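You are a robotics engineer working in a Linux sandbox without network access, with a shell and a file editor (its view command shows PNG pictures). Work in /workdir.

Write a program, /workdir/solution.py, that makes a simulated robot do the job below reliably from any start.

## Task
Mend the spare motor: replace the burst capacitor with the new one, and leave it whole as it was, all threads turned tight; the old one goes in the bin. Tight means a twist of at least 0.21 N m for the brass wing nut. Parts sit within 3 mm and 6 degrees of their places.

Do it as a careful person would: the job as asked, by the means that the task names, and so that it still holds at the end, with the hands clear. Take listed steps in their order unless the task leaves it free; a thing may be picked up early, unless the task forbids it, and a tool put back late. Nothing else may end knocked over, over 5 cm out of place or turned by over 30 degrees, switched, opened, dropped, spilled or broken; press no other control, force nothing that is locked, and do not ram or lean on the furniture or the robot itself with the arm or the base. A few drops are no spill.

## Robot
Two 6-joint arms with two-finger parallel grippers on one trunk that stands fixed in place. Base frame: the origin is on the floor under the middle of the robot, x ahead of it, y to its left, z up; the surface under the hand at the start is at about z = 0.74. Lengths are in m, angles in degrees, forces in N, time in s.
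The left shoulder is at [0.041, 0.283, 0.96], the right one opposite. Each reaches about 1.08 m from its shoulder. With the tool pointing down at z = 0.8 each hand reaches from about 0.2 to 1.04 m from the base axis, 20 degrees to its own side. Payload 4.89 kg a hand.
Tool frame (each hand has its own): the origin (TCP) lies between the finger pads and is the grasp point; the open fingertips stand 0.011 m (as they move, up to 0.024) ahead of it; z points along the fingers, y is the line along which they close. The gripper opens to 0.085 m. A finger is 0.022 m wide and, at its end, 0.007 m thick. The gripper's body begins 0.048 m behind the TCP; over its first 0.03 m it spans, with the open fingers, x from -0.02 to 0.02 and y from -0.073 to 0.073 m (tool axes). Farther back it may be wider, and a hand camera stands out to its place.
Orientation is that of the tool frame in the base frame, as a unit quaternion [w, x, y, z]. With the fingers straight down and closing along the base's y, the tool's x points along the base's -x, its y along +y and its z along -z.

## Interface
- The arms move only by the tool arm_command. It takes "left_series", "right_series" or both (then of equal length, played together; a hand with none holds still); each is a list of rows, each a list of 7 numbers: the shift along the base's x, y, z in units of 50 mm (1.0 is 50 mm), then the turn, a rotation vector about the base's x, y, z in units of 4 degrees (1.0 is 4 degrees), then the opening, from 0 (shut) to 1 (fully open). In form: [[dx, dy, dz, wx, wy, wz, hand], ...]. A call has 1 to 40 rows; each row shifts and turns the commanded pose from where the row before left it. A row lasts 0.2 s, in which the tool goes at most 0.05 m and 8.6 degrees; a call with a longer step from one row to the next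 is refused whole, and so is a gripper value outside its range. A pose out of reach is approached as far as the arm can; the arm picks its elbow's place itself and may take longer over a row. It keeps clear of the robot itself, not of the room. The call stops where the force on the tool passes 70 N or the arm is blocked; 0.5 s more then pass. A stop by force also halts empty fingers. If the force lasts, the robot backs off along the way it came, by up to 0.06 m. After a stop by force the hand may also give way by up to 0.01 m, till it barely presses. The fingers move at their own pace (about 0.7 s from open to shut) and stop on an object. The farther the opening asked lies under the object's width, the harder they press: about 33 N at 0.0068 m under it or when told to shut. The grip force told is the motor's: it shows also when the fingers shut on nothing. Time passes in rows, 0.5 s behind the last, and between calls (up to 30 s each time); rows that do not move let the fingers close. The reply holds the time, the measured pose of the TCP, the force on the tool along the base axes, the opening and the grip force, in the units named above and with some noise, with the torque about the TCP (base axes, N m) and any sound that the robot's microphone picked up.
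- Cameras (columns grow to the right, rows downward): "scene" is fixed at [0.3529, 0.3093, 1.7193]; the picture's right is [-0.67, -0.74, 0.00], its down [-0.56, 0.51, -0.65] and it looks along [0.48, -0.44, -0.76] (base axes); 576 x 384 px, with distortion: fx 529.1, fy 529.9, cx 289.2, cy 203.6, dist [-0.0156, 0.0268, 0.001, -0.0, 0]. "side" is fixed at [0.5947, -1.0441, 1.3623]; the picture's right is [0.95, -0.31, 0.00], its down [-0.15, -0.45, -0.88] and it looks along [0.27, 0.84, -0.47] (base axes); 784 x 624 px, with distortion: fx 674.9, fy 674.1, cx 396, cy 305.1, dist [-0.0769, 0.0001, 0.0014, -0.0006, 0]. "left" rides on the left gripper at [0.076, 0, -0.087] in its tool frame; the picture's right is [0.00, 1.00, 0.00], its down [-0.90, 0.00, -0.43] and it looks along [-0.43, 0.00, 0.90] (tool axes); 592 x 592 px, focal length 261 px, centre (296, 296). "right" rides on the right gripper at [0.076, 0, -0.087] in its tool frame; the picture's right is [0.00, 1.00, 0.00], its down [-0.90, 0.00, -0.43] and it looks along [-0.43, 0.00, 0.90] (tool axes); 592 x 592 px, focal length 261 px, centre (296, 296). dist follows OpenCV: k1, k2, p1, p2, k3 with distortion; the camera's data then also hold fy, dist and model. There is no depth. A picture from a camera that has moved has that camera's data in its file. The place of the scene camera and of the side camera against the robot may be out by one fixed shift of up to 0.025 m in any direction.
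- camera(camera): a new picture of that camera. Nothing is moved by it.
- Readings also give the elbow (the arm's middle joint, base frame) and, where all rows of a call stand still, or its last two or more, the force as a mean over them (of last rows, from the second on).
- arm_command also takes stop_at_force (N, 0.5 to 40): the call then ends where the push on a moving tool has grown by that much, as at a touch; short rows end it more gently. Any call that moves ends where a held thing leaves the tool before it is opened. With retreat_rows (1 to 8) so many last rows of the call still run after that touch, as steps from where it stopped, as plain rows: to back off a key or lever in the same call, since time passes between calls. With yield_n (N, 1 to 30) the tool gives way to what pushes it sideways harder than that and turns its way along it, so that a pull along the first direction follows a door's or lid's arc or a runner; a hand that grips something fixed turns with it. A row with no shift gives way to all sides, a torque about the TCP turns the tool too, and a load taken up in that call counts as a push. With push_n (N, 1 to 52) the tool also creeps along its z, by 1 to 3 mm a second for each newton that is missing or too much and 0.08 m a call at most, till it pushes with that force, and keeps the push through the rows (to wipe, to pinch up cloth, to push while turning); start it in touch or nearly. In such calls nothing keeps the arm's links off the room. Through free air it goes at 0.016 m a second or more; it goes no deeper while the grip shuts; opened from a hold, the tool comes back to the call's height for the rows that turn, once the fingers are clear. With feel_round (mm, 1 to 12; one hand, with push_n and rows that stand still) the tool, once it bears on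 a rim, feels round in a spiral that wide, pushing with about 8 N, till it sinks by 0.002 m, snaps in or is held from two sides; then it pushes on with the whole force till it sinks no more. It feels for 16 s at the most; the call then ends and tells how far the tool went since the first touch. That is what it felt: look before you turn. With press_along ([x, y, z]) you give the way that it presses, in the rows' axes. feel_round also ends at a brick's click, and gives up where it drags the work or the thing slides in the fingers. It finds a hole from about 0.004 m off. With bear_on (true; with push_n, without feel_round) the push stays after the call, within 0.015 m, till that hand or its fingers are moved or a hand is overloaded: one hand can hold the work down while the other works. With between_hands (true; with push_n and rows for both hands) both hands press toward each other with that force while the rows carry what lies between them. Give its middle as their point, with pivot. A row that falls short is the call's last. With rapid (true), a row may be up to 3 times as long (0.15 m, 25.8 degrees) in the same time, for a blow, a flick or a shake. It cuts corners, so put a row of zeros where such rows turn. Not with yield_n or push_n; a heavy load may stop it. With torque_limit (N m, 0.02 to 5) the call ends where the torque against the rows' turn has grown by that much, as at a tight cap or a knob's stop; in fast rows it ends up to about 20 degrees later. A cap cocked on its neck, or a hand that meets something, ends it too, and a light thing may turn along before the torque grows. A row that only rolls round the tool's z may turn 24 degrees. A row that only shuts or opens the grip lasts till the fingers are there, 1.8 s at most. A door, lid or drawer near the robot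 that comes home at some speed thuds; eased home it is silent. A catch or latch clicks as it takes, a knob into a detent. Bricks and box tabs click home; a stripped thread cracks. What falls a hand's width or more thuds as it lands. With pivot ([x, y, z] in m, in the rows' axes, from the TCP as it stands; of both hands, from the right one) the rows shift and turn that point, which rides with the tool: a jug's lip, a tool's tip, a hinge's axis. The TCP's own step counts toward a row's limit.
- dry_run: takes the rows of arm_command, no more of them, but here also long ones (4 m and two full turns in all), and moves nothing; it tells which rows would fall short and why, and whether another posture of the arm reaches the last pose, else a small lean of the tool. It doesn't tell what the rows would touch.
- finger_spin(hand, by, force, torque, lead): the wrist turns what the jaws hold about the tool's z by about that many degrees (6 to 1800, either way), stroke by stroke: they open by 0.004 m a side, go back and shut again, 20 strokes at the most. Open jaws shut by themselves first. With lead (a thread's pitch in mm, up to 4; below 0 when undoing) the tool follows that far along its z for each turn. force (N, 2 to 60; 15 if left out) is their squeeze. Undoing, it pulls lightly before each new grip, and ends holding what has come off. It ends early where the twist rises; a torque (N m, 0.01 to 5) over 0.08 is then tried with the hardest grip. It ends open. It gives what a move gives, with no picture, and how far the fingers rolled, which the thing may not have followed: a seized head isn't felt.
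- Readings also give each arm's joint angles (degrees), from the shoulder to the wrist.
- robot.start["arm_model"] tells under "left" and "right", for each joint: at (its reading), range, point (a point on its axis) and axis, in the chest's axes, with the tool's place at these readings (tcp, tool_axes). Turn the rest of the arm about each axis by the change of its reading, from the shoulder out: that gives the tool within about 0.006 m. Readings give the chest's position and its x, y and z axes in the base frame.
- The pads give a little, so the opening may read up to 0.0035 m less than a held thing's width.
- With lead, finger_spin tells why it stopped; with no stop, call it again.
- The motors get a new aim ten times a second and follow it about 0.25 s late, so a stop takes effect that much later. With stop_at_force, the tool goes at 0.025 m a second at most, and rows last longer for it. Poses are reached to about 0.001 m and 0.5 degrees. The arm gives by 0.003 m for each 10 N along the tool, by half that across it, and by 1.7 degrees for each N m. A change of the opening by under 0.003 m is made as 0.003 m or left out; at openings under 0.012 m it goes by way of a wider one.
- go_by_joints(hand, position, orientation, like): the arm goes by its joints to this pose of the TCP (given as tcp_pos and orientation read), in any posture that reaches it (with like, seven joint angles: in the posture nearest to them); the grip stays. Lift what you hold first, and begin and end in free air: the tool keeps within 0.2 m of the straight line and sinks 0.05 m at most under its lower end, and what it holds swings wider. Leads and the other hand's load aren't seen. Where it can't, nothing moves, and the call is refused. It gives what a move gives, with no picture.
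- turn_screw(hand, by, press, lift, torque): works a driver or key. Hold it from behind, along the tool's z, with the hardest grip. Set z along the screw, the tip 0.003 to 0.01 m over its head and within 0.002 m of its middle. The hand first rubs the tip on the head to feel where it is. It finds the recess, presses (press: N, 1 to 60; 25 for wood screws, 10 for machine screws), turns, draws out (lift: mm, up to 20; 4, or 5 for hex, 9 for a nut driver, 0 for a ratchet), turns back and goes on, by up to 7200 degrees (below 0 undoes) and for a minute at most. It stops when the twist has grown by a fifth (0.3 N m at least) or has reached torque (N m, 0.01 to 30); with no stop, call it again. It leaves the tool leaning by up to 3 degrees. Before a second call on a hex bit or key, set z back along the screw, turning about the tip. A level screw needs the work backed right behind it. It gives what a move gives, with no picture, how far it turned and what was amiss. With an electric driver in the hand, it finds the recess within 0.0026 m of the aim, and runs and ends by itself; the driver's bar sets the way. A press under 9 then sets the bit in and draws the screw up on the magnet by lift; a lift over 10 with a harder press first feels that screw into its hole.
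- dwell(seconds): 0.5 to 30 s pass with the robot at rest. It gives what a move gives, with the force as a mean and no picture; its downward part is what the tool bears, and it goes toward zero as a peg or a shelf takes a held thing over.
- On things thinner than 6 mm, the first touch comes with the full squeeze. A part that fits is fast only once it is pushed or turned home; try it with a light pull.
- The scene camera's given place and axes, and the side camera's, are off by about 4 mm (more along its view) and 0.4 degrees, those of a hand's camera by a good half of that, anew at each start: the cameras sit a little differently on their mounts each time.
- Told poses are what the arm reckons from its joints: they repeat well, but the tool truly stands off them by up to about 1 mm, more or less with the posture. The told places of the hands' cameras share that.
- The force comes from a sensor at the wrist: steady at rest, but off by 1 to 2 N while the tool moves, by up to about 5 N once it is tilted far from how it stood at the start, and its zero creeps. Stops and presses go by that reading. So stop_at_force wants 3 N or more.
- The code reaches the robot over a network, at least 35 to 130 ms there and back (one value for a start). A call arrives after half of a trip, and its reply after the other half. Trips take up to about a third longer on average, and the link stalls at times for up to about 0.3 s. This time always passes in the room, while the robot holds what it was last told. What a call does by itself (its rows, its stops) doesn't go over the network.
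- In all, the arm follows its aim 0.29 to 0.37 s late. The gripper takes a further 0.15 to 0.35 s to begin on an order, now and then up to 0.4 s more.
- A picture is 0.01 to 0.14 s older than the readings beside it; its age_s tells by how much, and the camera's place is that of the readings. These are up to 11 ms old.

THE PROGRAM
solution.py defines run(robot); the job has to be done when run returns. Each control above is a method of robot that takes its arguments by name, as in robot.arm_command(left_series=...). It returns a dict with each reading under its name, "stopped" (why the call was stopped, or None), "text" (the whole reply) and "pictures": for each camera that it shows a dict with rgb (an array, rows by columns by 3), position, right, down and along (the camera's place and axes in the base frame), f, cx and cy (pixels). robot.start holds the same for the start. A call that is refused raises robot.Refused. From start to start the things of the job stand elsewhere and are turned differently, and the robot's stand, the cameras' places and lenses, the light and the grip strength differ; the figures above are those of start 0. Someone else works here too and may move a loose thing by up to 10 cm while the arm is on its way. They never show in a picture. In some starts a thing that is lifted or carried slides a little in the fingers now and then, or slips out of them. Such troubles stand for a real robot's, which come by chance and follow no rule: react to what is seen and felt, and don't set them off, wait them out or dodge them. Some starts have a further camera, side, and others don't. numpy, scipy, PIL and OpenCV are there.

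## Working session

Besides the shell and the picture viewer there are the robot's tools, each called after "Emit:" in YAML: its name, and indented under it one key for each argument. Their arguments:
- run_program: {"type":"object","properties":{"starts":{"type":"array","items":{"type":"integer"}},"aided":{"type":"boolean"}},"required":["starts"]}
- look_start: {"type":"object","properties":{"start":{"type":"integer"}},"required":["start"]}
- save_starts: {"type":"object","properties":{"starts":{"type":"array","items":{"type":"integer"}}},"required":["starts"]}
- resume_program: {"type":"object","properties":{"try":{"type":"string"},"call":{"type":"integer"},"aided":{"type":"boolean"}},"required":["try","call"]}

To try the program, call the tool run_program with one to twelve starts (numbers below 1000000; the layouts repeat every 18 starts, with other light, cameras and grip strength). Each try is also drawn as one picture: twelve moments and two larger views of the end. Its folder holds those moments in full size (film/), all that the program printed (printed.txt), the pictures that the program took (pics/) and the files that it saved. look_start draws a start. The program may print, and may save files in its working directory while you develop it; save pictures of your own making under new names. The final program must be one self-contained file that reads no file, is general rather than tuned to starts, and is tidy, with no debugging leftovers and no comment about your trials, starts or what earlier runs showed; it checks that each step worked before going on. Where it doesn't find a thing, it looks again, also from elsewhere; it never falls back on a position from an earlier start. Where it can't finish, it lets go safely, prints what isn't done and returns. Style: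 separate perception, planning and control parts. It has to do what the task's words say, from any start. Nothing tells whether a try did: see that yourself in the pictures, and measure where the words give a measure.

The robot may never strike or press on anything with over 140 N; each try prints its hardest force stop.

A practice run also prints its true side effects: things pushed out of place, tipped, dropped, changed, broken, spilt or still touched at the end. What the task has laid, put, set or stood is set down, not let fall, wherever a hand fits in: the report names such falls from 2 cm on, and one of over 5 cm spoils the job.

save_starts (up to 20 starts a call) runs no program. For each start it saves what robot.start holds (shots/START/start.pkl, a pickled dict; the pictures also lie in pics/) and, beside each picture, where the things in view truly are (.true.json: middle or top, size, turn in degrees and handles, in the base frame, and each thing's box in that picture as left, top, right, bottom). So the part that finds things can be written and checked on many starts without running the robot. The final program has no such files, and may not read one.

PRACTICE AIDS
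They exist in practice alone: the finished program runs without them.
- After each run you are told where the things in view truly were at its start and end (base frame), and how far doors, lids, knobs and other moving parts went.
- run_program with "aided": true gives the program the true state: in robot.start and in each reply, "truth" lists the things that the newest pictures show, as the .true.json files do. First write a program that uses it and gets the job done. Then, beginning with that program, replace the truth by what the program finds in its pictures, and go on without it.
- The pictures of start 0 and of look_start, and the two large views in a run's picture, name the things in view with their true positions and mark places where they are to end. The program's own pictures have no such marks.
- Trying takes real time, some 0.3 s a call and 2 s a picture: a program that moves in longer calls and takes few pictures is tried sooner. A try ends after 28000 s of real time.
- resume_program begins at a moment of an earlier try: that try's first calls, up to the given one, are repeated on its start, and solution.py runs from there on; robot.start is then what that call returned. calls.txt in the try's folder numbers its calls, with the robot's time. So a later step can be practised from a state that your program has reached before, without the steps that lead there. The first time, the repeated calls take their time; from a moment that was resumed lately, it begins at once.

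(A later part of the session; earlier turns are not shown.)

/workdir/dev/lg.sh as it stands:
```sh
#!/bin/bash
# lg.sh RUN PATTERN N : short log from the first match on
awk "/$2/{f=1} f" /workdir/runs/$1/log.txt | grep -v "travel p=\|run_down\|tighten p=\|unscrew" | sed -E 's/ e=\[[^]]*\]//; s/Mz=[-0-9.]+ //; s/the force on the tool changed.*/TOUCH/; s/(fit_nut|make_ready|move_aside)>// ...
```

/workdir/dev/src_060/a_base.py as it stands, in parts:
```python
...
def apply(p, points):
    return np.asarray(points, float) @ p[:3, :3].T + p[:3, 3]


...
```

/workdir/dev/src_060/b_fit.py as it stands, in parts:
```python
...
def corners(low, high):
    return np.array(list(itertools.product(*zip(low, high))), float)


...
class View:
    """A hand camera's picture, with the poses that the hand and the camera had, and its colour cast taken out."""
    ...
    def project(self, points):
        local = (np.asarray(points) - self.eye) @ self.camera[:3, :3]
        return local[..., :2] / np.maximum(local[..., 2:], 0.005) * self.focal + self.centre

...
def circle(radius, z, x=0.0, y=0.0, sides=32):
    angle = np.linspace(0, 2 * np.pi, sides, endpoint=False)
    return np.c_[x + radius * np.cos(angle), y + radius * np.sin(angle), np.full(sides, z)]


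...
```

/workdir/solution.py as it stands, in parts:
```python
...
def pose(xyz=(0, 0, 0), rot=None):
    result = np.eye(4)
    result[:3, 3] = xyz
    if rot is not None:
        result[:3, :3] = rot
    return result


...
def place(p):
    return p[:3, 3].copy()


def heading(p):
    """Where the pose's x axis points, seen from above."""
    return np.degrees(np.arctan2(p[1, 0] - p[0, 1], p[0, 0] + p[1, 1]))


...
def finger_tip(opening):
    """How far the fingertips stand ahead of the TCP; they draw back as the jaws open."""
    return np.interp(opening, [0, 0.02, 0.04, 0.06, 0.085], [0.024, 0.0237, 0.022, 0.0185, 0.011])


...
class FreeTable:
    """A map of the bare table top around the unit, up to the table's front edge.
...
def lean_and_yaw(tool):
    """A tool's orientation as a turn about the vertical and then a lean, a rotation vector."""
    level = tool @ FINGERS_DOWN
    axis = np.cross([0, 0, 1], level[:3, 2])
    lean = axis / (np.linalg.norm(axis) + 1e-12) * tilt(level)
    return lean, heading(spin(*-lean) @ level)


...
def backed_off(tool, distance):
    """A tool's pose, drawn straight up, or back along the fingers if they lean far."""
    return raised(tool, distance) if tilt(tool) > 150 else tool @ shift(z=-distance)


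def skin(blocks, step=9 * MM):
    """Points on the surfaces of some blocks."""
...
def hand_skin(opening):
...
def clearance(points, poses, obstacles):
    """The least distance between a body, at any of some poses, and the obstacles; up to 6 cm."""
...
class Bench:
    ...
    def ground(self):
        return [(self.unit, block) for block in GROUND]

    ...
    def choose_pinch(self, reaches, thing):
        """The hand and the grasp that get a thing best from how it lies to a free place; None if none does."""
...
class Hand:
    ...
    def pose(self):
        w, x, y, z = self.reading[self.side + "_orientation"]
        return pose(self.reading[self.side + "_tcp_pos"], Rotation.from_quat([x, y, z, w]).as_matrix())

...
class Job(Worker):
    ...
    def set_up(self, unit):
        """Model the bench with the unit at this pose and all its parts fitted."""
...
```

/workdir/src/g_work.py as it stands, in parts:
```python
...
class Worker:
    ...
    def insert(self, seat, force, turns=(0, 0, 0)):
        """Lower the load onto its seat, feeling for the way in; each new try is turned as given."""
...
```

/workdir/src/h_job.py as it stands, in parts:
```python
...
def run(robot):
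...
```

Emit:
run_program:
  starts: [275,276,277,278,279,280,281,282]
  aided: true

```text
start 275: the program ran to its end; ended at 1723 s after 673 calls; force stops 0; side effects: none; picture: runs/064_start275/film.png
truly, at the start (base frame, m): new capacitor middle [0.866, -0.262, 0.789], turned -113.0 degrees; green terminal hood middle [0.805, 0.0, 0.881], turned -90.0 degrees; brass wing nut middle [0.805, 0.056, 0.9], turned -90.0 degrees; brass wing nut middle [0.805, -0.056, 0.9], turned -90.0 degrees; burst capacitor middle [0.803, 0.0, 0.813], turned -90.0 degrees; scrap tray top [0.937, 0.271, 0.744], turned -113.0 degrees; green motor lead middle [0.86, -0.055, 0.829]
truly, at the end (base frame, m): new capacitor middle [0.803, 0.0, 0.813], turned -90.0 degrees; green terminal hood middle [0.806, 0.0, 0.881], turned -90.0 degrees; brass wing nut middle [0.805, 0.056, 0.9], turned 43.0 degrees; brass wing nut middle [0.805, -0.056, 0.9], turned 82.0 degrees; burst capacitor middle [0.937, 0.27, 0.793], turned -90.0 degrees; scrap tray top [0.937, 0.271, 0.744], turned -113.0 degrees
  drop right wing nut [-79. -90. 128.]
  trouble: the right wing nut slipped out of the fingers 259
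Trying again because the right wing nut slipped out of the fingers.
  drop left wing nut [-87.  93. 145.]
  trouble: the left wing nut slipped out of the fingers 427
Trying again because the left wing nut slipped out of the fingers.
  drop right wing nut [-82. -60. 128.]
  trouble: the right wing nut slipped out of the fingers 945
Trying again because the right wing nut slipped out of the fingers.
  trouble: the right wing nut slipped out of the fingers 1039
Trying again because the right wing nut slipped out of the fingers.
  drop left wing nut [-55.  79. 170.]
  trouble: the left wing nut slipped out of the fingers 1316
Trying again because the left wing nut slipped out of the fingers.
Done: the right wing nut took 0.37 N m, the left wing nut took 0.40 N m.

start 276: the program ran to its end; ended at 1604 s after 602 calls; force stops 0; side effects: none; picture: runs/064_start276/film.png
truly, at the start (base frame, m): new capacitor middle [0.616, -0.158, 0.789], turned 143.0 degrees; green terminal hood middle [0.755, -0.05, 0.881], turned -90.0 degrees; brass wing nut middle [0.755, 0.006, 0.9], turned -90.0 degrees; brass wing nut middle [0.755, -0.106, 0.9], turned -90.0 degrees; burst capacitor middle [0.753, -0.05, 0.813], turned -90.0 degrees; scrap tray top [0.744, 0.282, 0.744], turned -57.0 degrees; bin middle [0.744, 0.282, 0.765], turned -57.0 degrees; green motor lead middle [0.81, -0.105, 0.829]
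truly, at the end (base frame, m): new capacitor middle [0.753, -0.05, 0.813], turned -90.0 degrees; green terminal hood middle [0.755, -0.05, 0.881], turned -90.0 degrees; brass wing nut middle [0.755, 0.006, 0.9], turned -129.0 degrees; brass wing nut middle [0.755, -0.106, 0.9], turned 83.0 degrees; burst capacitor middle [0.744, 0.281, 0.793], turned -91.0 degrees; scrap tray top [0.744, 0.282, 0.744], turned -57.0 degrees
  drop right wing nut [  -2. -156.   85.]
  trouble: the right wing nut slipped out of the fingers 259
Trying again because the right wing nut slipped out of the fingers.
  drop left wing nut [-79.  90. 145.]
  trouble: the left wing nut slipped out of the fingers 449
Trying again because the left wing nut slipped out of the fingers.
  drop right wing nut [-112.  -36.   67.]
  trouble: the right wing nut slipped out of the fingers 964
Trying again because the right wing nut slipped out of the fingers.
  drop left wing nut [-110.   61.   84.]
  trouble: the left wing nut slipped out of the fingers 1267
Trying again because the left wing nut slipped out of the fingers.
Done: the right wing nut took 0.36 N m, the left wing nut took 0.37 N m.

start 277: the program ran to its end; ended at 1514 s after 620 calls; force stops 0; side effects: none; picture: runs/064_start277/film.png
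truly, at the start (base frame, m): new capacitor middle [0.725, -0.314, 0.789], turned -18.0 degrees; green terminal hood middle [0.805, -0.1, 0.881], turned -90.0 degrees; brass wing nut middle [0.805, -0.044, 0.9], turned -90.0 degrees; brass wing nut middle [0.805, -0.156, 0.9], turned -90.0 degrees; burst capacitor middle [0.803, -0.1, 0.813], turned -90.0 degrees; scrap tray top [0.815, 0.179, 0.744], turned -100.0 degrees
truly, at the end (base frame, m): new capacitor middle [0.803, -0.1, 0.813], turned -89.0 degrees; green terminal hood middle [0.805, -0.1, 0.881], turned -90.0 degrees; brass wing nut middle [0.805, -0.044, 0.9], turned 79.0 degrees; brass wing nut middle [0.805, -0.156, 0.9], turned 72.0 degrees; burst capacitor middle [0.815, 0.178, 0.793], turned -90.0 degrees
  drop right wing nut [-87. -59. 158.]
  trouble: the right wing nut slipped out of the fingers 255
Trying again because the right wing nut slipped out of the fingers.
  drop left wing nut [-123.  108.   97.]
  trouble: the left wing nut slipped out of the fingers 415
Trying again because the left wing nut slipped out of the fingers.
  drop right wing nut [-83. -58. 143.]
  trouble: the right wing nut slipped out of the fingers 931
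Trying again because the right wing nut slipped out of the fingers.
  drop left wing nut [-80.  89. 128.]
  trouble: the left wing nut slipped out of the fingers 1207
Trying again because the left wing nut slipped out of the fingers.
Done: the right wing nut took 0.46 N m, the left wing nut took 0.36 N m.

start 278: the program ran to its end; ended at 1898 s after 682 calls; force stops 0; side effects: none; picture: runs/064_start278/film.png
truly, at the start (base frame, m): new capacitor middle [0.662, -0.042, 0.789], turned -46.0 degrees; green terminal hood middle [0.755, -0.1, 0.881], turned -90.0 degrees; brass wing nut middle [0.755, -0.044, 0.9], turned -90.0 degrees; brass wing nut middle [0.755, -0.156, 0.9], turned -90.0 degrees; burst capacitor middle [0.753, -0.1, 0.813], turned -90.0 degrees; scrap tray top [0.841, 0.245, 0.744], turned -112.0 degrees; green motor lead middle [0.81, -0.155, 0.829]; black motor lead middle [0.81, -0.046, 0.829]
truly, at the end (base frame, m): new capacitor middle [0.753, -0.1, 0.813], turned -90.0 degrees; green terminal hood middle [0.755, -0.1, 0.881], turned -90.0 degrees; brass wing nut middle [0.755, -0.044, 0.9], turned -100.0 degrees; brass wing nut middle [0.755, -0.156, 0.9], turned -106.0 degrees; burst capacitor middle [0.841, 0.244, 0.793], turned -90.0 degrees; scrap tray top [0.841, 0.245, 0.744], turned -112.0 degrees
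  drop right wing nut [-35. -71. 181.]
  trouble: the right wing nut slipped out of the fingers 241
Trying again because the right wing nut slipped out of the fingers.
  drop left wing nut [-31.  99. 169.]
  trouble: the left wing nut slipped out of the fingers 422
Trying again because the left wing nut slipped out of the fingers.
  drop right wing nut [ -11. -106.  163.]
  trouble: the right wing nut slipped out of the fingers 1004
Trying again because the right wing nut slipped out of the fingers.
  drop left wing nut [-30.  83. 176.]
  trouble: the left wing nut slipped out of the fingers 1338
Trying again because the left wing nut slipped out of the fingers.
Done: the right wing nut took 0.40 N m, the left wing nut took 0.39 N m.

start 279: the program ran to its end; ended at 2205 s after 730 calls; force stops 0; side effects: none; picture: runs/064_start279/film.png
truly, at the start (base frame, m): new capacitor middle [0.728, -0.283, 0.789], turned 179.0 degrees; green terminal hood middle [0.755, -0.05, 0.881], turned -90.0 degrees; brass wing nut middle [0.755, 0.006, 0.9], turned -90.0 degrees; brass wing nut middle [0.755, -0.106, 0.9], turned -90.0 degrees; burst capacitor middle [0.753, -0.05, 0.813], turned -90.0 degrees; scrap tray top [0.864, 0.227, 0.744], turned -113.0 degrees; green motor lead middle [0.81, -0.105, 0.829]
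truly, at the end (base frame, m): new capacitor middle [0.753, -0.05, 0.813], turned -90.0 degrees; green terminal hood middle [0.755, -0.051, 0.881], turned -90.0 degrees; brass wing nut middle [0.755, 0.006, 0.9], turned -137.0 degrees; brass wing nut middle [0.755, -0.106, 0.9], turned 77.0 degrees; burst capacitor middle [0.863, 0.227, 0.793], turned -90.0 degrees; scrap tray top [0.864, 0.227, 0.744], turned -113.0 degrees
n row 7 (left hand): the force on the tool changed by as much as was asked; the commanded pose now lies on the row's line, as far along as the tool got.
  trouble: the right hand was stopped in row 7 (right hand): the force on the tool changed by as much as was asked; the c 398
Trying again because the right hand was stopped in row 7 (right hand): the force on the tool changed by as much as was asked; the commanded pose now lies on the row's line, as far along as the tool got.
  trouble: the right hand was stopped in row 6 (right hand): the force on the tool changed by as much as was asked; the c 451
Trying again because the right hand was stopped in row 6 (right hand): the force on the tool changed by as much as was asked; the commanded pose now lies on the row's line, as far along as the tool got.
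  trouble: the left hand was stopped in row 7 (left hand): the force on the tool changed by as much as was asked; the com 519
Trying again because the left hand was stopped in row 7 (left hand): the force on the tool changed by as much as was asked; the commanded pose now lies on the row's line, as far along as the tool got.
  trouble: the right hand was stopped in row 6 (right hand): the force on the tool changed by as much as was asked; the c 583
Trying again because the right hand was stopped in row 6 (right hand): the force on the tool changed by as much as was asked; the commanded pose now lies on the row's line, as far along as the tool got.
  trouble: the right hand was stopped in row 6 (right hand): the force on the tool changed by as much as was asked; the c 641
Trying again because the right hand was stopped in row 6 (right hand): the force on the tool changed by as much as was asked; the commanded pose now lies on the row's line, as far along as the tool got.
  drop left wing nut [-101.   99.   85.]
  trouble: the left wing nut slipped out of the fingers 884
Trying again because the left wing nut slipped out of the fingers.
  drop right wing nut [-81. -54. 158.]
  trouble: the right wing nut slipped out of the fingers 1399
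Trying again because the right wing nut slipped out of the fingers.
  trouble: the left wing nut slipped out of the fingers 1719
Trying again because the left wing nut slipped out of the fingers.
  drop left wing nut [-76.  58. 158.]
  trouble: the left wing nut slipped out of the fingers 1805
Trying again because the left wing nut slipped out of the fingers.
Done: the right wing nut took 0.37 N m, the left wing nut took 0.42 N m.

start 280: the program ran to its end; ended at 2308 s after 460 calls; force stops 0; side effects: none; picture: runs/064_start280/film.png
truly, at the start (base frame, m): new capacitor middle [0.726, -0.028, 0.789], turned -70.0 degrees; green terminal hood middle [0.805, 0.0, 0.881], turned -90.0 degrees; brass wing nut middle [0.805, 0.056, 0.9], turned -90.0 degrees; brass wing nut middle [0.805, -0.056, 0.9], turned -90.0 degrees; burst capacitor middle [0.803, 0.0, 0.813], turned -90.0 degrees; scrap tray top [0.905, 0.336, 0.744], turned -71.0 degrees
truly, at the end (base frame, m): new capacitor middle [0.726, -0.028, 0.789], turned -70.0 degrees; green terminal hood middle [0.805, 0.0, 0.881], turned -90.0 degrees; brass wing nut middle [0.805, 0.056, 0.9], turned -90.0 degrees; brass wing nut middle [0.903, -0.045, 0.775], turned -177.0 degrees; burst capacitor middle [0.803, 0.0, 0.813], turned -90.0 degrees; scrap tray top [0.905, 0.336, 0.744], turned -71.0 degrees
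  drop right wing nut [-31. -84. 181.]
  trouble: the right wing nut slipped out of the fingers 259
Trying again because the right wing nut slipped out of the fingers.
  trouble: the right wing nut is not to be seen 457
Trying again because the right wing nut is not to be seen.
  trouble: the right wing nut is not to be seen 687
Trying again because the right wing nut is not to be seen.
  trouble: the right wing nut is not to be seen 922
Trying again because the right wing nut is not to be seen.
  trouble: the right wing nut is not to be seen 1113
Trying again because the right wing nut is not to be seen.
  trouble: the right wing nut is not to be seen 1342
Trying again because the right wing nut is not to be seen.
  trouble: the right wing nut is not to be seen 1570
Trying again because the right wing nut is not to be seen.
  trouble: the right wing nut is not to be seen 1802
Trying again because the right wing nut is not to be seen.
  trouble: the right wing nut is not to be seen 2035
Trying again because the right wing nut is not to be seen.
  trouble: the right wing nut is not to be seen 2268
Stopped because the right wing nut is not to be seen. Not done: take off the right wing nut; take off the left wing nut; take off the hood; pull the right terminal; pull the left terminal; put the burst capacitor in the bin; seat the new capacitor; push on the right terminal; push on the left terminal; put the hood back; tighten the right wing nut; tighten the left wing nut; check that both wing nuts stay tight.

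start 281: the program ran to its end; ended at 1722 s after 620 calls; force stops 0; side effects: none; picture: runs/064_start281/film.png
truly, at the start (base frame, m): new capacitor middle [0.731, 0.033, 0.789], turned 160.0 degrees; green terminal hood middle [0.855, 0.0, 0.881], turned -90.0 degrees; brass wing nut middle [0.855, 0.056, 0.9], turned -90.0 degrees; brass wing nut middle [0.855, -0.056, 0.9], turned -90.0 degrees; burst capacitor middle [0.853, 0.0, 0.813], turned -90.0 degrees; scrap tray top [0.928, 0.32, 0.744], turned -111.0 degrees
truly, at the end (base frame, m): new capacitor middle [0.853, 0.0, 0.813], turned -89.0 degrees; green terminal hood middle [0.856, 0.0, 0.881], turned -90.0 degrees; brass wing nut middle [0.855, 0.056, 0.9], turned 53.0 degrees; brass wing nut middle [0.855, -0.056, 0.9], turned -102.0 degrees; burst capacitor middle [0.927, 0.319, 0.793], turned -90.0 degrees; scrap tray top [0.928, 0.32, 0.744], turned -111.0 degrees
  drop right wing nut [-27. -68. 181.]
  trouble: the right wing nut slipped out of the fingers 287
Trying again because the right wing nut slipped out of the fingers.
  drop left wing nut [-110.  156.   92.]
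  trouble: the left wing nut slipped out of the fingers 504
Trying again because the left wing nut slipped out of the fingers.
  trouble: the hood slipped out of the fingers 921
Trying again because the hood slipped out of the fingers.
  drop right wing nut [-45. -71. 176.]
  trouble: the right wing nut slipped out of the fingers 1084
Trying again because the right wing nut slipped out of the fingers.
  drop left wing nut [-36.  88. 176.]
  trouble: the left wing nut slipped out of the fingers 1401
Trying again because the left wing nut slipped out of the fingers.
Done: the right wing nut took 0.39 N m, the left wing nut took 0.37 N m.

start 282: the program ran to its end; ended at 2970 s after 717 calls; force stops 0; side effects: start nut on the floor; picture: runs/064_start282/film.png
truly, at the start (base frame, m): new capacitor middle [0.884, -0.492, 0.789], turned -114.0 degrees; green terminal hood middle [0.855, -0.15, 0.881], turned -90.0 degrees; brass wing nut middle [0.855, -0.094, 0.9], turned -90.0 degrees; brass wing nut middle [0.855, -0.206, 0.9], turned -90.0 degrees; burst capacitor middle [0.853, -0.15, 0.813], turned -90.0 degrees; scrap tray top [0.799, 0.121, 0.744], turned -104.0 degrees
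truly, at the end (base frame, m): new capacitor middle [0.853, -0.151, 0.813], turned -90.0 degrees; green terminal hood middle [0.855, -0.151, 0.881], turned -90.0 degrees; brass wing nut middle [0.754, -0.053, 0.749], turned 3.0 degrees; brass wing nut middle [0.563, 0.233, 0.005], turned -56.0 degrees; burst capacitor middle [0.798, 0.123, 0.793], turned -90.0 degrees; scrap tray top [0.799, 0.121, 0.744], turned -104.0 degrees
  drop right wing nut [-71. -87. 163.]
  trouble: the right wing nut slipped out of the fingers 261
Trying again because the right wing nut slipped out of the fingers.
  drop left wing nut [-101.   98.  109.]
  trouble: the left wing nut slipped out of the fingers 486
Trying again because the left wing nut slipped out of the fingers.
  drop right wing nut [-34. -57. 175.]
  trouble: the right wing nut slipped out of the fingers 967
Trying again because the right wing nut slipped out of the fingers.
  trouble: the right wing nut is not to be seen 1152
Trying again because the right wing nut is not to be seen.
  trouble: the right wing nut is not to be seen 1376
Trying again because the right wing nut is not to be seen.
  trouble: the right wing nut is not to be seen 1598
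Trying again because the right wing nut is not to be seen.
  trouble: the right wing nut is not to be seen 1820
Trying again because the right wing nut is not to be seen.
  trouble: the right wing nut is not to be seen 2040
Trying again because the right wing nut is not to be seen.
  trouble: the right wing nut is not to be seen 2260
Trying again because the right wing nut is not to be seen.
  trouble: the right wing nut is not to be seen 2484
Trying again because the right wing nut is not to be seen.
  trouble: the right wing nut is not to be seen 2706
Trying again because the right wing nut is not to be seen.
  trouble: the right wing nut is not to be seen 2929
Stopped because the right wing nut is not to be seen. Not done: tighten the right wing nut; tighten the left wing nut; check that both wing nuts stay tight.
```

```bash
cd /workdir && dev/lg.sh 064_start279 "DROP right wing nut" 75 210
```

```text
  DROP right wing nut [ 683.3 -137.1  903.1] y43.2 t0 row 13/30 unit frame [-71. -87. 163.]
  TROUBLE the right wing nut slipped out of the fingers
272 r recover>back_off p=[ 683.5 -137.1  968.9] yaw=43.2 lean=[ 0.  -0.1] F=[0.1, -0.7, 0.3] w=0.0   
STEP 2 take off the right wing nut call 95 state 22
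  LOOK 019_r_remove_nut-sightings right wing nut [([0.755, 0.006, 0.9], -90.0, 0), ([0.684, -0.138, 0.749], -137.0, 0)]
  LOOK 020_r_remove_nut-sightings right wing nut [([0.755, 0.006, 0.9], -90.0, 0), ([0.684, -0.138, 0.749], -137.0, 0)]
  find right wing nut (0.015, 0.015) [ 683.7 -137.6  739.7] y43.3 t0 [0.63, 0.63, 0.63, 0.42] 1.6s ERR [-0.3  0.4 -0.3] 0.3
  LOOK 021_l_remove_nut-grip right wing nut [([0.755, 0.006, 0.9], -90.0, 0), ([0.684, -0.138, 0.749], -137.0, 0)]
  adjusted right wing nut [ 684.  -138.   739.7] y42.1 t0 [0.73] 0.1s ERR [ 0.  -0.  -0.3] -0.9
331 l remove_nut>carry_off>grip p=[ 661.7 -112.9  778.6] yaw=132.3 lean=[-44.6 -40.5] F=[-2.3, 3.3, 1.3] w=39.7   
333 l remove_nut>carry_off>grip>creep p=[ 670.9 -125.5  770.5] yaw=132.3 lean=[-44.6 -40.5] F=[-4.1, 2.9, 1.4] w=39.7   TOUCH
  TROUBLE the left hand was stopped in row 7 (left hand): TOUCH
336 l recover>back_off p=[647.6 -99.5 790.2] yaw=132.3 lean=[-44.6 -40.5] F=[-1.7, 2.9, 0.8] w=39.7   
STEP 2 take off the right wing nut call 106 state 42
  LOOK 022_r_remove_nut-sightings right wing nut [([0.755, 0.006, 0.9], -90.0, 0), ([0.684, -0.138, 0.749], -137.0, 0)]
  LOOK 023_r_remove_nut-sightings right wing nut [([0.755, 0.006, 0.9], -90.0, 0), ([0.684, -0.138, 0.749], -137.0, 0)]
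  find right wing nut (0.015, 0.015) [ 683.5 -137.8  739.7] y43.1 t0 [0.61, 0.61, 0.61, 0.42] 3.0s ERR [-0.5  0.2 -0.3] 0.1
  LOOK 024_r_remove_nut-grip right wing nut [([0.755, 0.006, 0.9], -90.0, 0), ([0.684, -0.138, 0.749], -137.0, 0)]
  adjusted right wing nut [ 684.4 -137.1  739.7] y43.2 t0 [0.58] 0.1s ERR [ 0.4  0.9 -0.3] 0.2
396 r remove_nut>carry_off>grip p=[ 664.  -155.1  786.4] yaw=43.0 lean=[ 34.2 -36.5] F=[-1.5, 0.0, 0.8] w=40.3   
398 r remove_nut>carry_off>grip>creep p=[ 673.5 -146.1  775.4] yaw=43.0 lean=[ 34.1 -36.6] F=[-2.5, 0.5, 1.4] w=40.3   TOUCH
  TROUBLE the right hand was stopped in row 7 (right hand): TOUCH
401 r recover>back_off p=[ 651.8 -167.1  800.3] yaw=43.0 lean=[ 34.2 -36.5] F=[-1.6, 1.6, 0.5] w=40.3   
STEP 2 take off the right wing nut call 116 state 62
  LOOK 025_r_remove_nut-sightings right wing nut [([0.755, 0.006, 0.9], -90.0, 0), ([0.684, -0.138, 0.749], -137.0, 0)]
  LOOK 026_r_remove_nut-sightings right wing nut [([0.755, 0.006, 0.9], -90.0, 0), ([0.684, -0.138, 0.749], -137.0, 0)]
  find right wing nut (0.015, 0.015) [ 683.5 -137.9  739.8] y41.4 t0 [0.62, 0.62, 0.62, 0.39] 3.2s ERR [-0.5  0.1 -0.2] -1.6
  LOOK 027_r_remove_nut-grip right wing nut [([0.755, 0.006, 0.9], -90.0, 0), ([0.684, -0.138, 0.749], -137.0, 0)]
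  adjusted right wing nut [ 684.1 -137.7  739.8] y43.4 t0 [0.69] 0.1s ERR [ 0.1  0.3 -0.2] 0.4
449 r remove_nut>carry_off>grip p=[ 665.3 -156.7  786.1] yaw=-136.4 lean=[ 27.6 -29. ] F=[-1.1, -0.3, 1.2] w=40.0   
451 r remove_nut>carry_off>grip>creep p=[ 672.2 -149.2  773.8] yaw=-136.4 lean=[ 27.7 -29.1] F=[-2.9, 0.4, 1.7] w=40.0   TOUCH
  TROUBLE the right hand was stopped in row 6 (right hand): TOUCH
454 r recover>back_off p=[ 653.3 -167.1  804.3] yaw=-136.4 lean=[ 27.6 -29. ] F=[-0.9, 0.5, 0.6] w=40.0   
STEP 2 take off the right wing nut call 125 state 82
  LOOK 028_r_remove_nut-sightings right wing nut [([0.755, 0.006, 0.9], -90.0, 0), ([0.684, -0.138, 0.749], -137.0, 0)]
  LOOK 029_r_remove_nut-sightings right wing nut [([0.755, 0.006, 0.9], -90.0, 0), ([0.684, -0.138, 0.749], -137.0, 0)]
  find right wing nut (0.015, 0.015) [ 683.6 -137.8  739.6] y43.7 t0 [0.65, 0.65, 0.65, 0.44] 2.9s ERR [-0.4  0.2 -0.4] 0.7
  LOOK 030_l_remove_nut-grip right wing nut [([0.755, 0.006, 0.9], -90.0, 0), ([0.684, -0.138, 0.749], -137.0, 0)]
  adjusted right wing nut [ 684.  -137.8  739.6] y43.4 t0 [0.73] 0.1s ERR [ 0.   0.2 -0.4] 0.4
517 l remove_nut>carry_off>grip p=[ 661.8 -111.7  778.3] yaw=133.7 lean=[-43.4 -41.3] F=[-2.1, 3.8, 1.6] w=40.0   
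519 l remove_nut>carry_off>grip>creep p=[ 671.2 -123.1  770.4] yaw=133.7 lean=[-43.4 -41.3] F=[-3.8, 3.1, 1.3] w=39.7   TOUCH
  TROUBLE the left hand was stopped in row 7 (left hand): TOUCH
521 l recover>back_off p=[647.7 -97.2 790.3] yaw=133.7 lean=[-43.4 -41.3] F=[-1.4, 3.2, 1.1] w=40.0   
STEP 2 take off the right wing nut call 136 state 102
  LOOK 031_r_remove_nut-sightings right wing nut [([0.755, 0.006, 0.9], -90.0, 0), ([0.684, -0.138, 0.749], -137.0, 0)]
  LOOK 032_r_remove_nut-sightings right wing nut [([0.755, 0.006, 0.9], -90.0, 0), ([0.684, -0.138, 0.749], -137.0, 0)]
  find right wing nut (0.015, 0.015) [ 683.6 -137.6  739.7] y42.2 t0 [0.63, 0.63, 0.63, 0.46] 2.7s ERR [-0.4  0.4 -0.3] -0.8
  LOOK 033_r_remove_nut-grip right wing nut [([0.755, 0.006, 0.9], -90.0, 0), ([0.684, -0.138, 0.749], -137.0, 0)]
  adjusted right wing nut [ 684.1 -137.7  739.7] y42.9 t0 [0.74] 0.1s ERR [ 0.1  0.3 -0.3] -0.1
581 r remove_nut>carry_off>grip p=[ 667.1 -151.   790.6] yaw=-137.0 lean=[ 27.2 -29.4] F=[-0.9, -0.4, 1.6] w=40.3   
583 r remove_nut>carry_off>grip>creep p=[ 675.4 -143.7  777.3] yaw=-137.1 lean=[ 27.  -29.4] F=[-1.2, 0.1, 1.0] w=40.3   TOUCH
  TROUBLE the right hand was stopped in row 6 (right hand): TOUCH
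586 r recover>back_off p=[ 656.7 -161.6  807.8] yaw=-137.0 lean=[ 27.2 -29.4] F=[-1.7, 1.0, 0.4] w=40.3   
STEP 2 take off the right wing nut call 146 state 122
  LOOK 034_r_remove_nut-sightings right wing nut [([0.755, 0.006, 0.9], -90.0, 0), ([0.684, -0.138, 0.749], -137.0, 0)]
  LOOK 035_r_remove_nut-sightings right wing nut [([0.755, 0.006, 0.9], -90.0, 0), ([0.684, -0.138, 0.749], -137.0, 0)]
  find right wing nut (0.015, 0.015) [ 683.7 -137.5  739.6] y42.5 t0 [0.63, 0.63, 0.63, 0.45] 2.8s ERR [-0.3  0.5 -0.4] -0.5
  LOOK 036_r_remove_nut-grip right wing nut [([0.755, 0.006, 0.9], -90.0, 0), ([0.684, -0.138, 0.749], -137.0, 0)]
  adjusted right wing nut [ 684.  -137.7  739.6] y42.8 t0 [0.73] 0.1s ERR [ 0.   0.3 -0.4] -0.2
639 r remove_nut>carry_off>grip p=[ 660.1 -160.2  780.4] yaw=-137.3 lean=[ 40.7 -44.4] F=[-1.3, 0.8, 2.6] w=40.6   
641 r remove_nut>carry_off>grip>creep p=[ 671.5 -149.7  771.3] yaw=-137.3 lean=[ 40.7 -44.4] F=[-2.8, 0.5, 2.5] w=40.6   TOUCH
  TROUBLE the right hand was stopped in row 6 (right hand): TOUCH
644 r recover>back_off p=[ 645.7 -173.5  791.2] yaw=-137.3 lean=[ 40.7 -44.4] F=[-1.6, 1.2, 1.6] w=40.6   
STEP 2 take off the right wing nut call 155 state 142
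  LOOK 037_r_remove_nut-sightings right wing nut [([0.755, 0.006, 0.9], -90.0, 0), ([0.684, -0.138, 0.749], -137.0, 0)]
  LOOK 038_r_remove_nut-sightings right wing nut [([0.755, 0.006, 0.9], -90.0, 0), ([0.684, -0.138, 0.749], -137.0, 0)]
  find right wing nut (0.015, 0.015) [ 683.7 -137.5  739.7] y43.1 t0 [0.65, 0.65, 0.65, 0.4] 2.8s ERR [-0.3  0.5 -0.3] 0.1
  LOOK 039_r_remove_nut-grip right wing nut [([0.755, 0.006, 0.9], -90.0, 0), ([0.684, -0.138, 0.749], -137.0, 0)]
  adjusted right wing nut [ 684.1 -137.6  739.7] y42.8 t0 [0.71] 0.1s ERR [ 0.1  0.4 -0.3] -0.2
698 r remove_nut>carry_off>grip p=[ 659.1 -159.8  781.5] yaw=-137.0 lean=[ 40.8 -44.5] F=[-1.5, 0.9, 2.1] w=40.3   
700 r remove_nut>carry_off>grip>creep p=[ 671.6 -148.   771.7] yaw=-137.0 lean=[ 40.8 -44.5] F=[-2.4, -0.3, 2.0] w=40.3   
701 r remove_nut>carry_off>grip>creep p=[ 672.4 -148.5  771.9] yaw=-137.4 lean=[ 40.5 -44.1] F=[-5.1, -1.6, 3.5] w=40.3   
703 r remove_nut>carry_off>grip>creep p=[ 672.3 -148.8  770.9] yaw=-136.8 lean=[ 41.1 -44.2] F=[-4.7, -0.6, 4.4] w=40.6   
704 r remove_nut>carry_off>grip>lower p=[ 672.6 -148.9  768.3] yaw=-137.0 lean=[ 41.1 -44.2] F=[-4.4, -1.3, 1.7] w=40.6   TOUCH
706 r remove_nut>carry_off>grip>set_jaws p=[ 673.2 -148.   768.1] yaw=-137.0 lean=[ 41.1 -44.2] F=[-1.9, 0.6, 3.0] w=3.2   
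```

```bash
cd /workdir && cat > dev/t80.py <<'EOF'
import sys,pickle,os,importlib.util,numpy as np,time
os.chdir('/tmp'); 
spec=importlib.util.spec_from_file_location('S','/workdir/solution.py'); S=importlib.util.module_from_spec(spec); spec.loader.exec_module(S)
from types import SimpleNamespace
start=pickle.load(open('/workdir/shots/0/start.pkl','rb'))
def load(run,n):
    d=pickle.load(open(f'/workdir/runs/{run}/state{n:02d}.pk','rb'))
    job=S.Job(SimpleNamespace(start=start)); job.set_up(d['unit']); ft=job.bench.free_table=S.FreeTable.__new__(S.FreeTable); ft.__dict__.update(d['free'])
    for t in job.bench.things: t.pose,t.home,t.astray=d['things'][t.name]
    return job
def fine(opening,step=1.5e-3):
    half,tip=opening/2,S.finger_tip(opening); B=S.Block; blocks=[]
    for side in (-1,1):
        blocks+=[B((-0.011, side * half, tip - 0.038), (0.011, side * (half + 0.008), tip)),B((-0.008, side * half, tip - 0.038), (0.008, side * (half + 0.015), tip - 0.008)),B((-0.02, side * half, -0.05), (0.02, side * (half + 0.031), tip - 0.037))]
    return S.skin(blocks,step)
if __name__=='__main__':
    job=load('064_start279',42); b=job.bench; nut=job.nuts['right']
    print(S.place(b.unit),S.heading(b.unit),len(S.hand_skin(0.04)))
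    for k in range(5):
        t0=time.time(); plan=b.choose_pinch(job.reaches,nut)
        if plan is None: print('none'); break
        side,g=plan; tool=nut.pose@g
        way=[S.backed_off(tool,d) for d in np.arange(0,0.03,0.002)]
        print(side,np.round(S.place(tool)*1000,1),np.round(S.lean_and_yaw(tool)[0][:2]),round(S.lean_and_yaw(tool)[1]),'coarse',[round(1000*S.clearance(S.hand_skin(0.04),[tool],[o]),1) for o in b.ground[:2]],'fine',[round(1000*S.clearance(fine(0.04),[tool],[o]),1) for o in b.ground[:2]],'way',round(1000*S.clearance(fine(0.04),way,b.ground[1:2]),1),round(time.time()-t0,1))
        b.failed_grasps.append(tool)
EOF
python dev/t80.py
```

```text
[ 0.75475794 -0.05031485  0.7400401 ] 0.038927062538458596 2002
right [ 671.5 -149.4  768.6] [ 40. -45.] -138 coarse [np.float64(8.0), np.float64(0.7)] fine [np.float64(8.0), np.float64(-0.4)] way -0.4 47.7
right [ 671.5 -149.4  768.6] [ 40. -45.] -138 coarse [np.float64(8.0), np.float64(0.7)] fine [np.float64(8.0), np.float64(-0.4)] way -0.4 43.7
right [ 671.5 -149.4  768.6] [ 40. -45.] -138 coarse [np.float64(8.0), np.float64(0.7)] fine [np.float64(8.0), np.float64(-0.4)] way -0.4 41.0
right [ 671.5 -149.4  768.6] [ 40. -45.] -138 coarse [np.float64(8.0), np.float64(0.7)] fine [np.float64(8.0), np.float64(-0.4)] way -0.4 41.6
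right [ 677.9 -139.3  765.8] [  4. -20.] 12 coarse [np.float64(1.3), np.float64(3.6)] fine [np.float64(1.3), np.float64(3.6)] way 3.6 42.3
```

```bash
cd /workdir && python - <<'EOF'
from PIL import Image
import glob
fs=[glob.glob(f'runs/064_start279/v{n:03d}_*.png')[0] for n in (19,21,24,27)]
W=Image.new('RGB',(1184,1184))
for k,f in enumerate(fs): W.paste(Image.open(f),(592*(k%2),592*(k//2)))
W.save('v/a.png')
EOF
```

```text
(no output)
```

View /workdir/v/a.png

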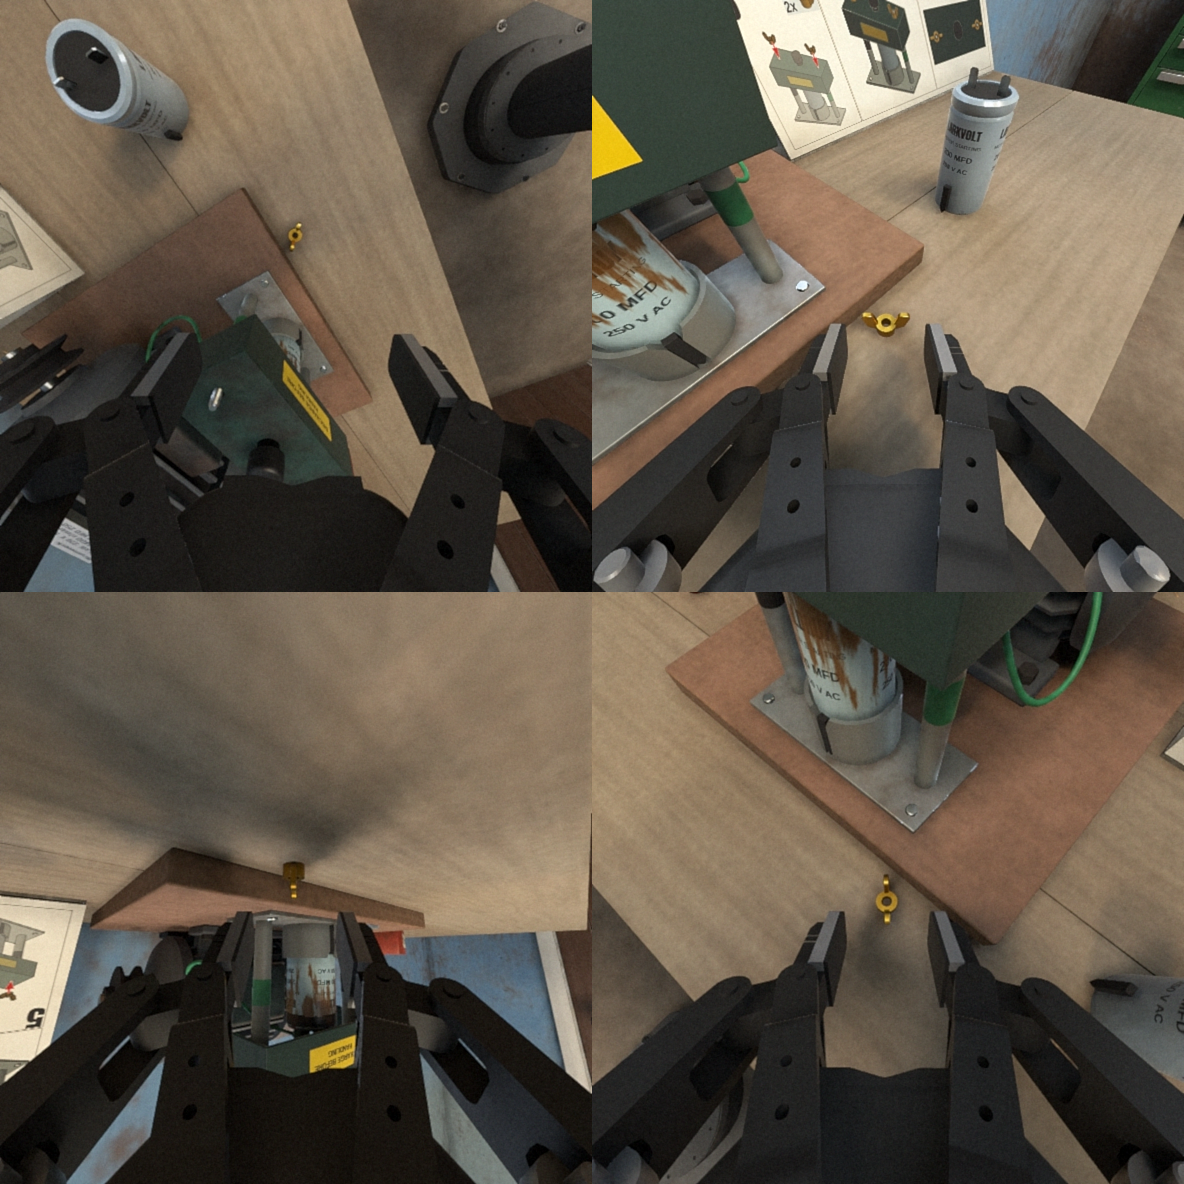

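```bash
cd /workdir && cat > dev/t81.py <<'EOF'
import sys; sys.path.insert(0,'/workdir/dev')
from t80 import *
import glob,cv2,itertools
from PIL import Image
def view(f):
    d=pickle.load(open(f[:-4]+'.pkl','rb')); rgb=np.array(Image.open(f).convert('RGB'))
    return S.View(dict(rgb=rgb,f=d['f'],cx=296,cy=296),d['tool'],d['mount'],d['opening'],np.zeros(2)),d
if __name__=='__main__':
    out=[]
    for n in (21,27):
        f=glob.glob(f'/workdir/runs/064_start279/v{n:03d}_*.png')[0]; v,d=view(f); im=cv2.resize(v.rgb,None,fx=2,fy=2,interpolation=cv2.INTER_CUBIC)
        for blk in (S.BOARD,S.PLATE):
            c=S.corners(blk.low,blk.high)
            for a,b in itertools.combinations(c,2):
                if (np.abs(a-b)>1e-9).sum()==1:
                    p=v.project(S.apply(d['unit'],np.linspace(a,b,120)))
                    for q in p:
                        if 0<q[0]<592 and 0<q[1]<592: cv2.circle(im,tuple(np.rint((q+.5)*2-.5).astype(int)),1,(0,255,255),-1)
        out.append(im[100:900,0:900] if n==21 else im[0:800,100:1000])
    Image.fromarray(np.hstack(out)).save('/workdir/v/a.png')
EOF
python dev/t81.py; cat > dev/t82.py <<'EOF'
import sys; sys.path.insert(0,'/workdir/dev')
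from t80 import *
import cProfile,pstats
job=load('064_start279',42); b=job.bench; nut=job.nuts['right']
cProfile.run('b.choose_pinch(job.reaches,nut)','/tmp/p'); pstats.Stats('/tmp/p').sort_stats('cumtime').print_stats(12)
EOF
python dev/t82.py | tail -22 | cut -c1-150
```

```text
Tue Dec 29 00:19:25 2026    /tmp/p

         14857240 function calls in 50.345 seconds

   Ordered by: cumulative time
   List reduced from 149 to 12 due to restriction <12>

   ncalls  tottime  percall  cumtime  percall filename:lineno(function)
        1    0.000    0.000   50.344   50.344 {built-in method builtins.exec}
        1    0.001    0.001   50.344   50.344 <string>:1(<module>)
        1    0.050    0.050   50.344   50.344 /workdir/solution.py:1222(choose_pinch)
    11942    1.330    0.000   40.168    0.003 /workdir/solution.py:991(clearance)
     3368    0.162    0.000   36.945    0.011 /workdir/solution.py:1182(grasp_cost)
    47669    7.815    0.000   28.728    0.001 /workdir/solution.py:120(distance)
   870441   22.187    0.000   22.187    0.000 {method 'reduce' of 'numpy.ufunc' objects}
   447924    0.185    0.000   15.063    0.000 {method 'max' of 'numpy.ndarray' objects}
       12    0.005    0.000    6.688    0.557 /workdir/solution.py:1240(free_place)
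      168    0.121    0.001    6.648    0.040 /workdir/solution.py:1254(table_place)
```

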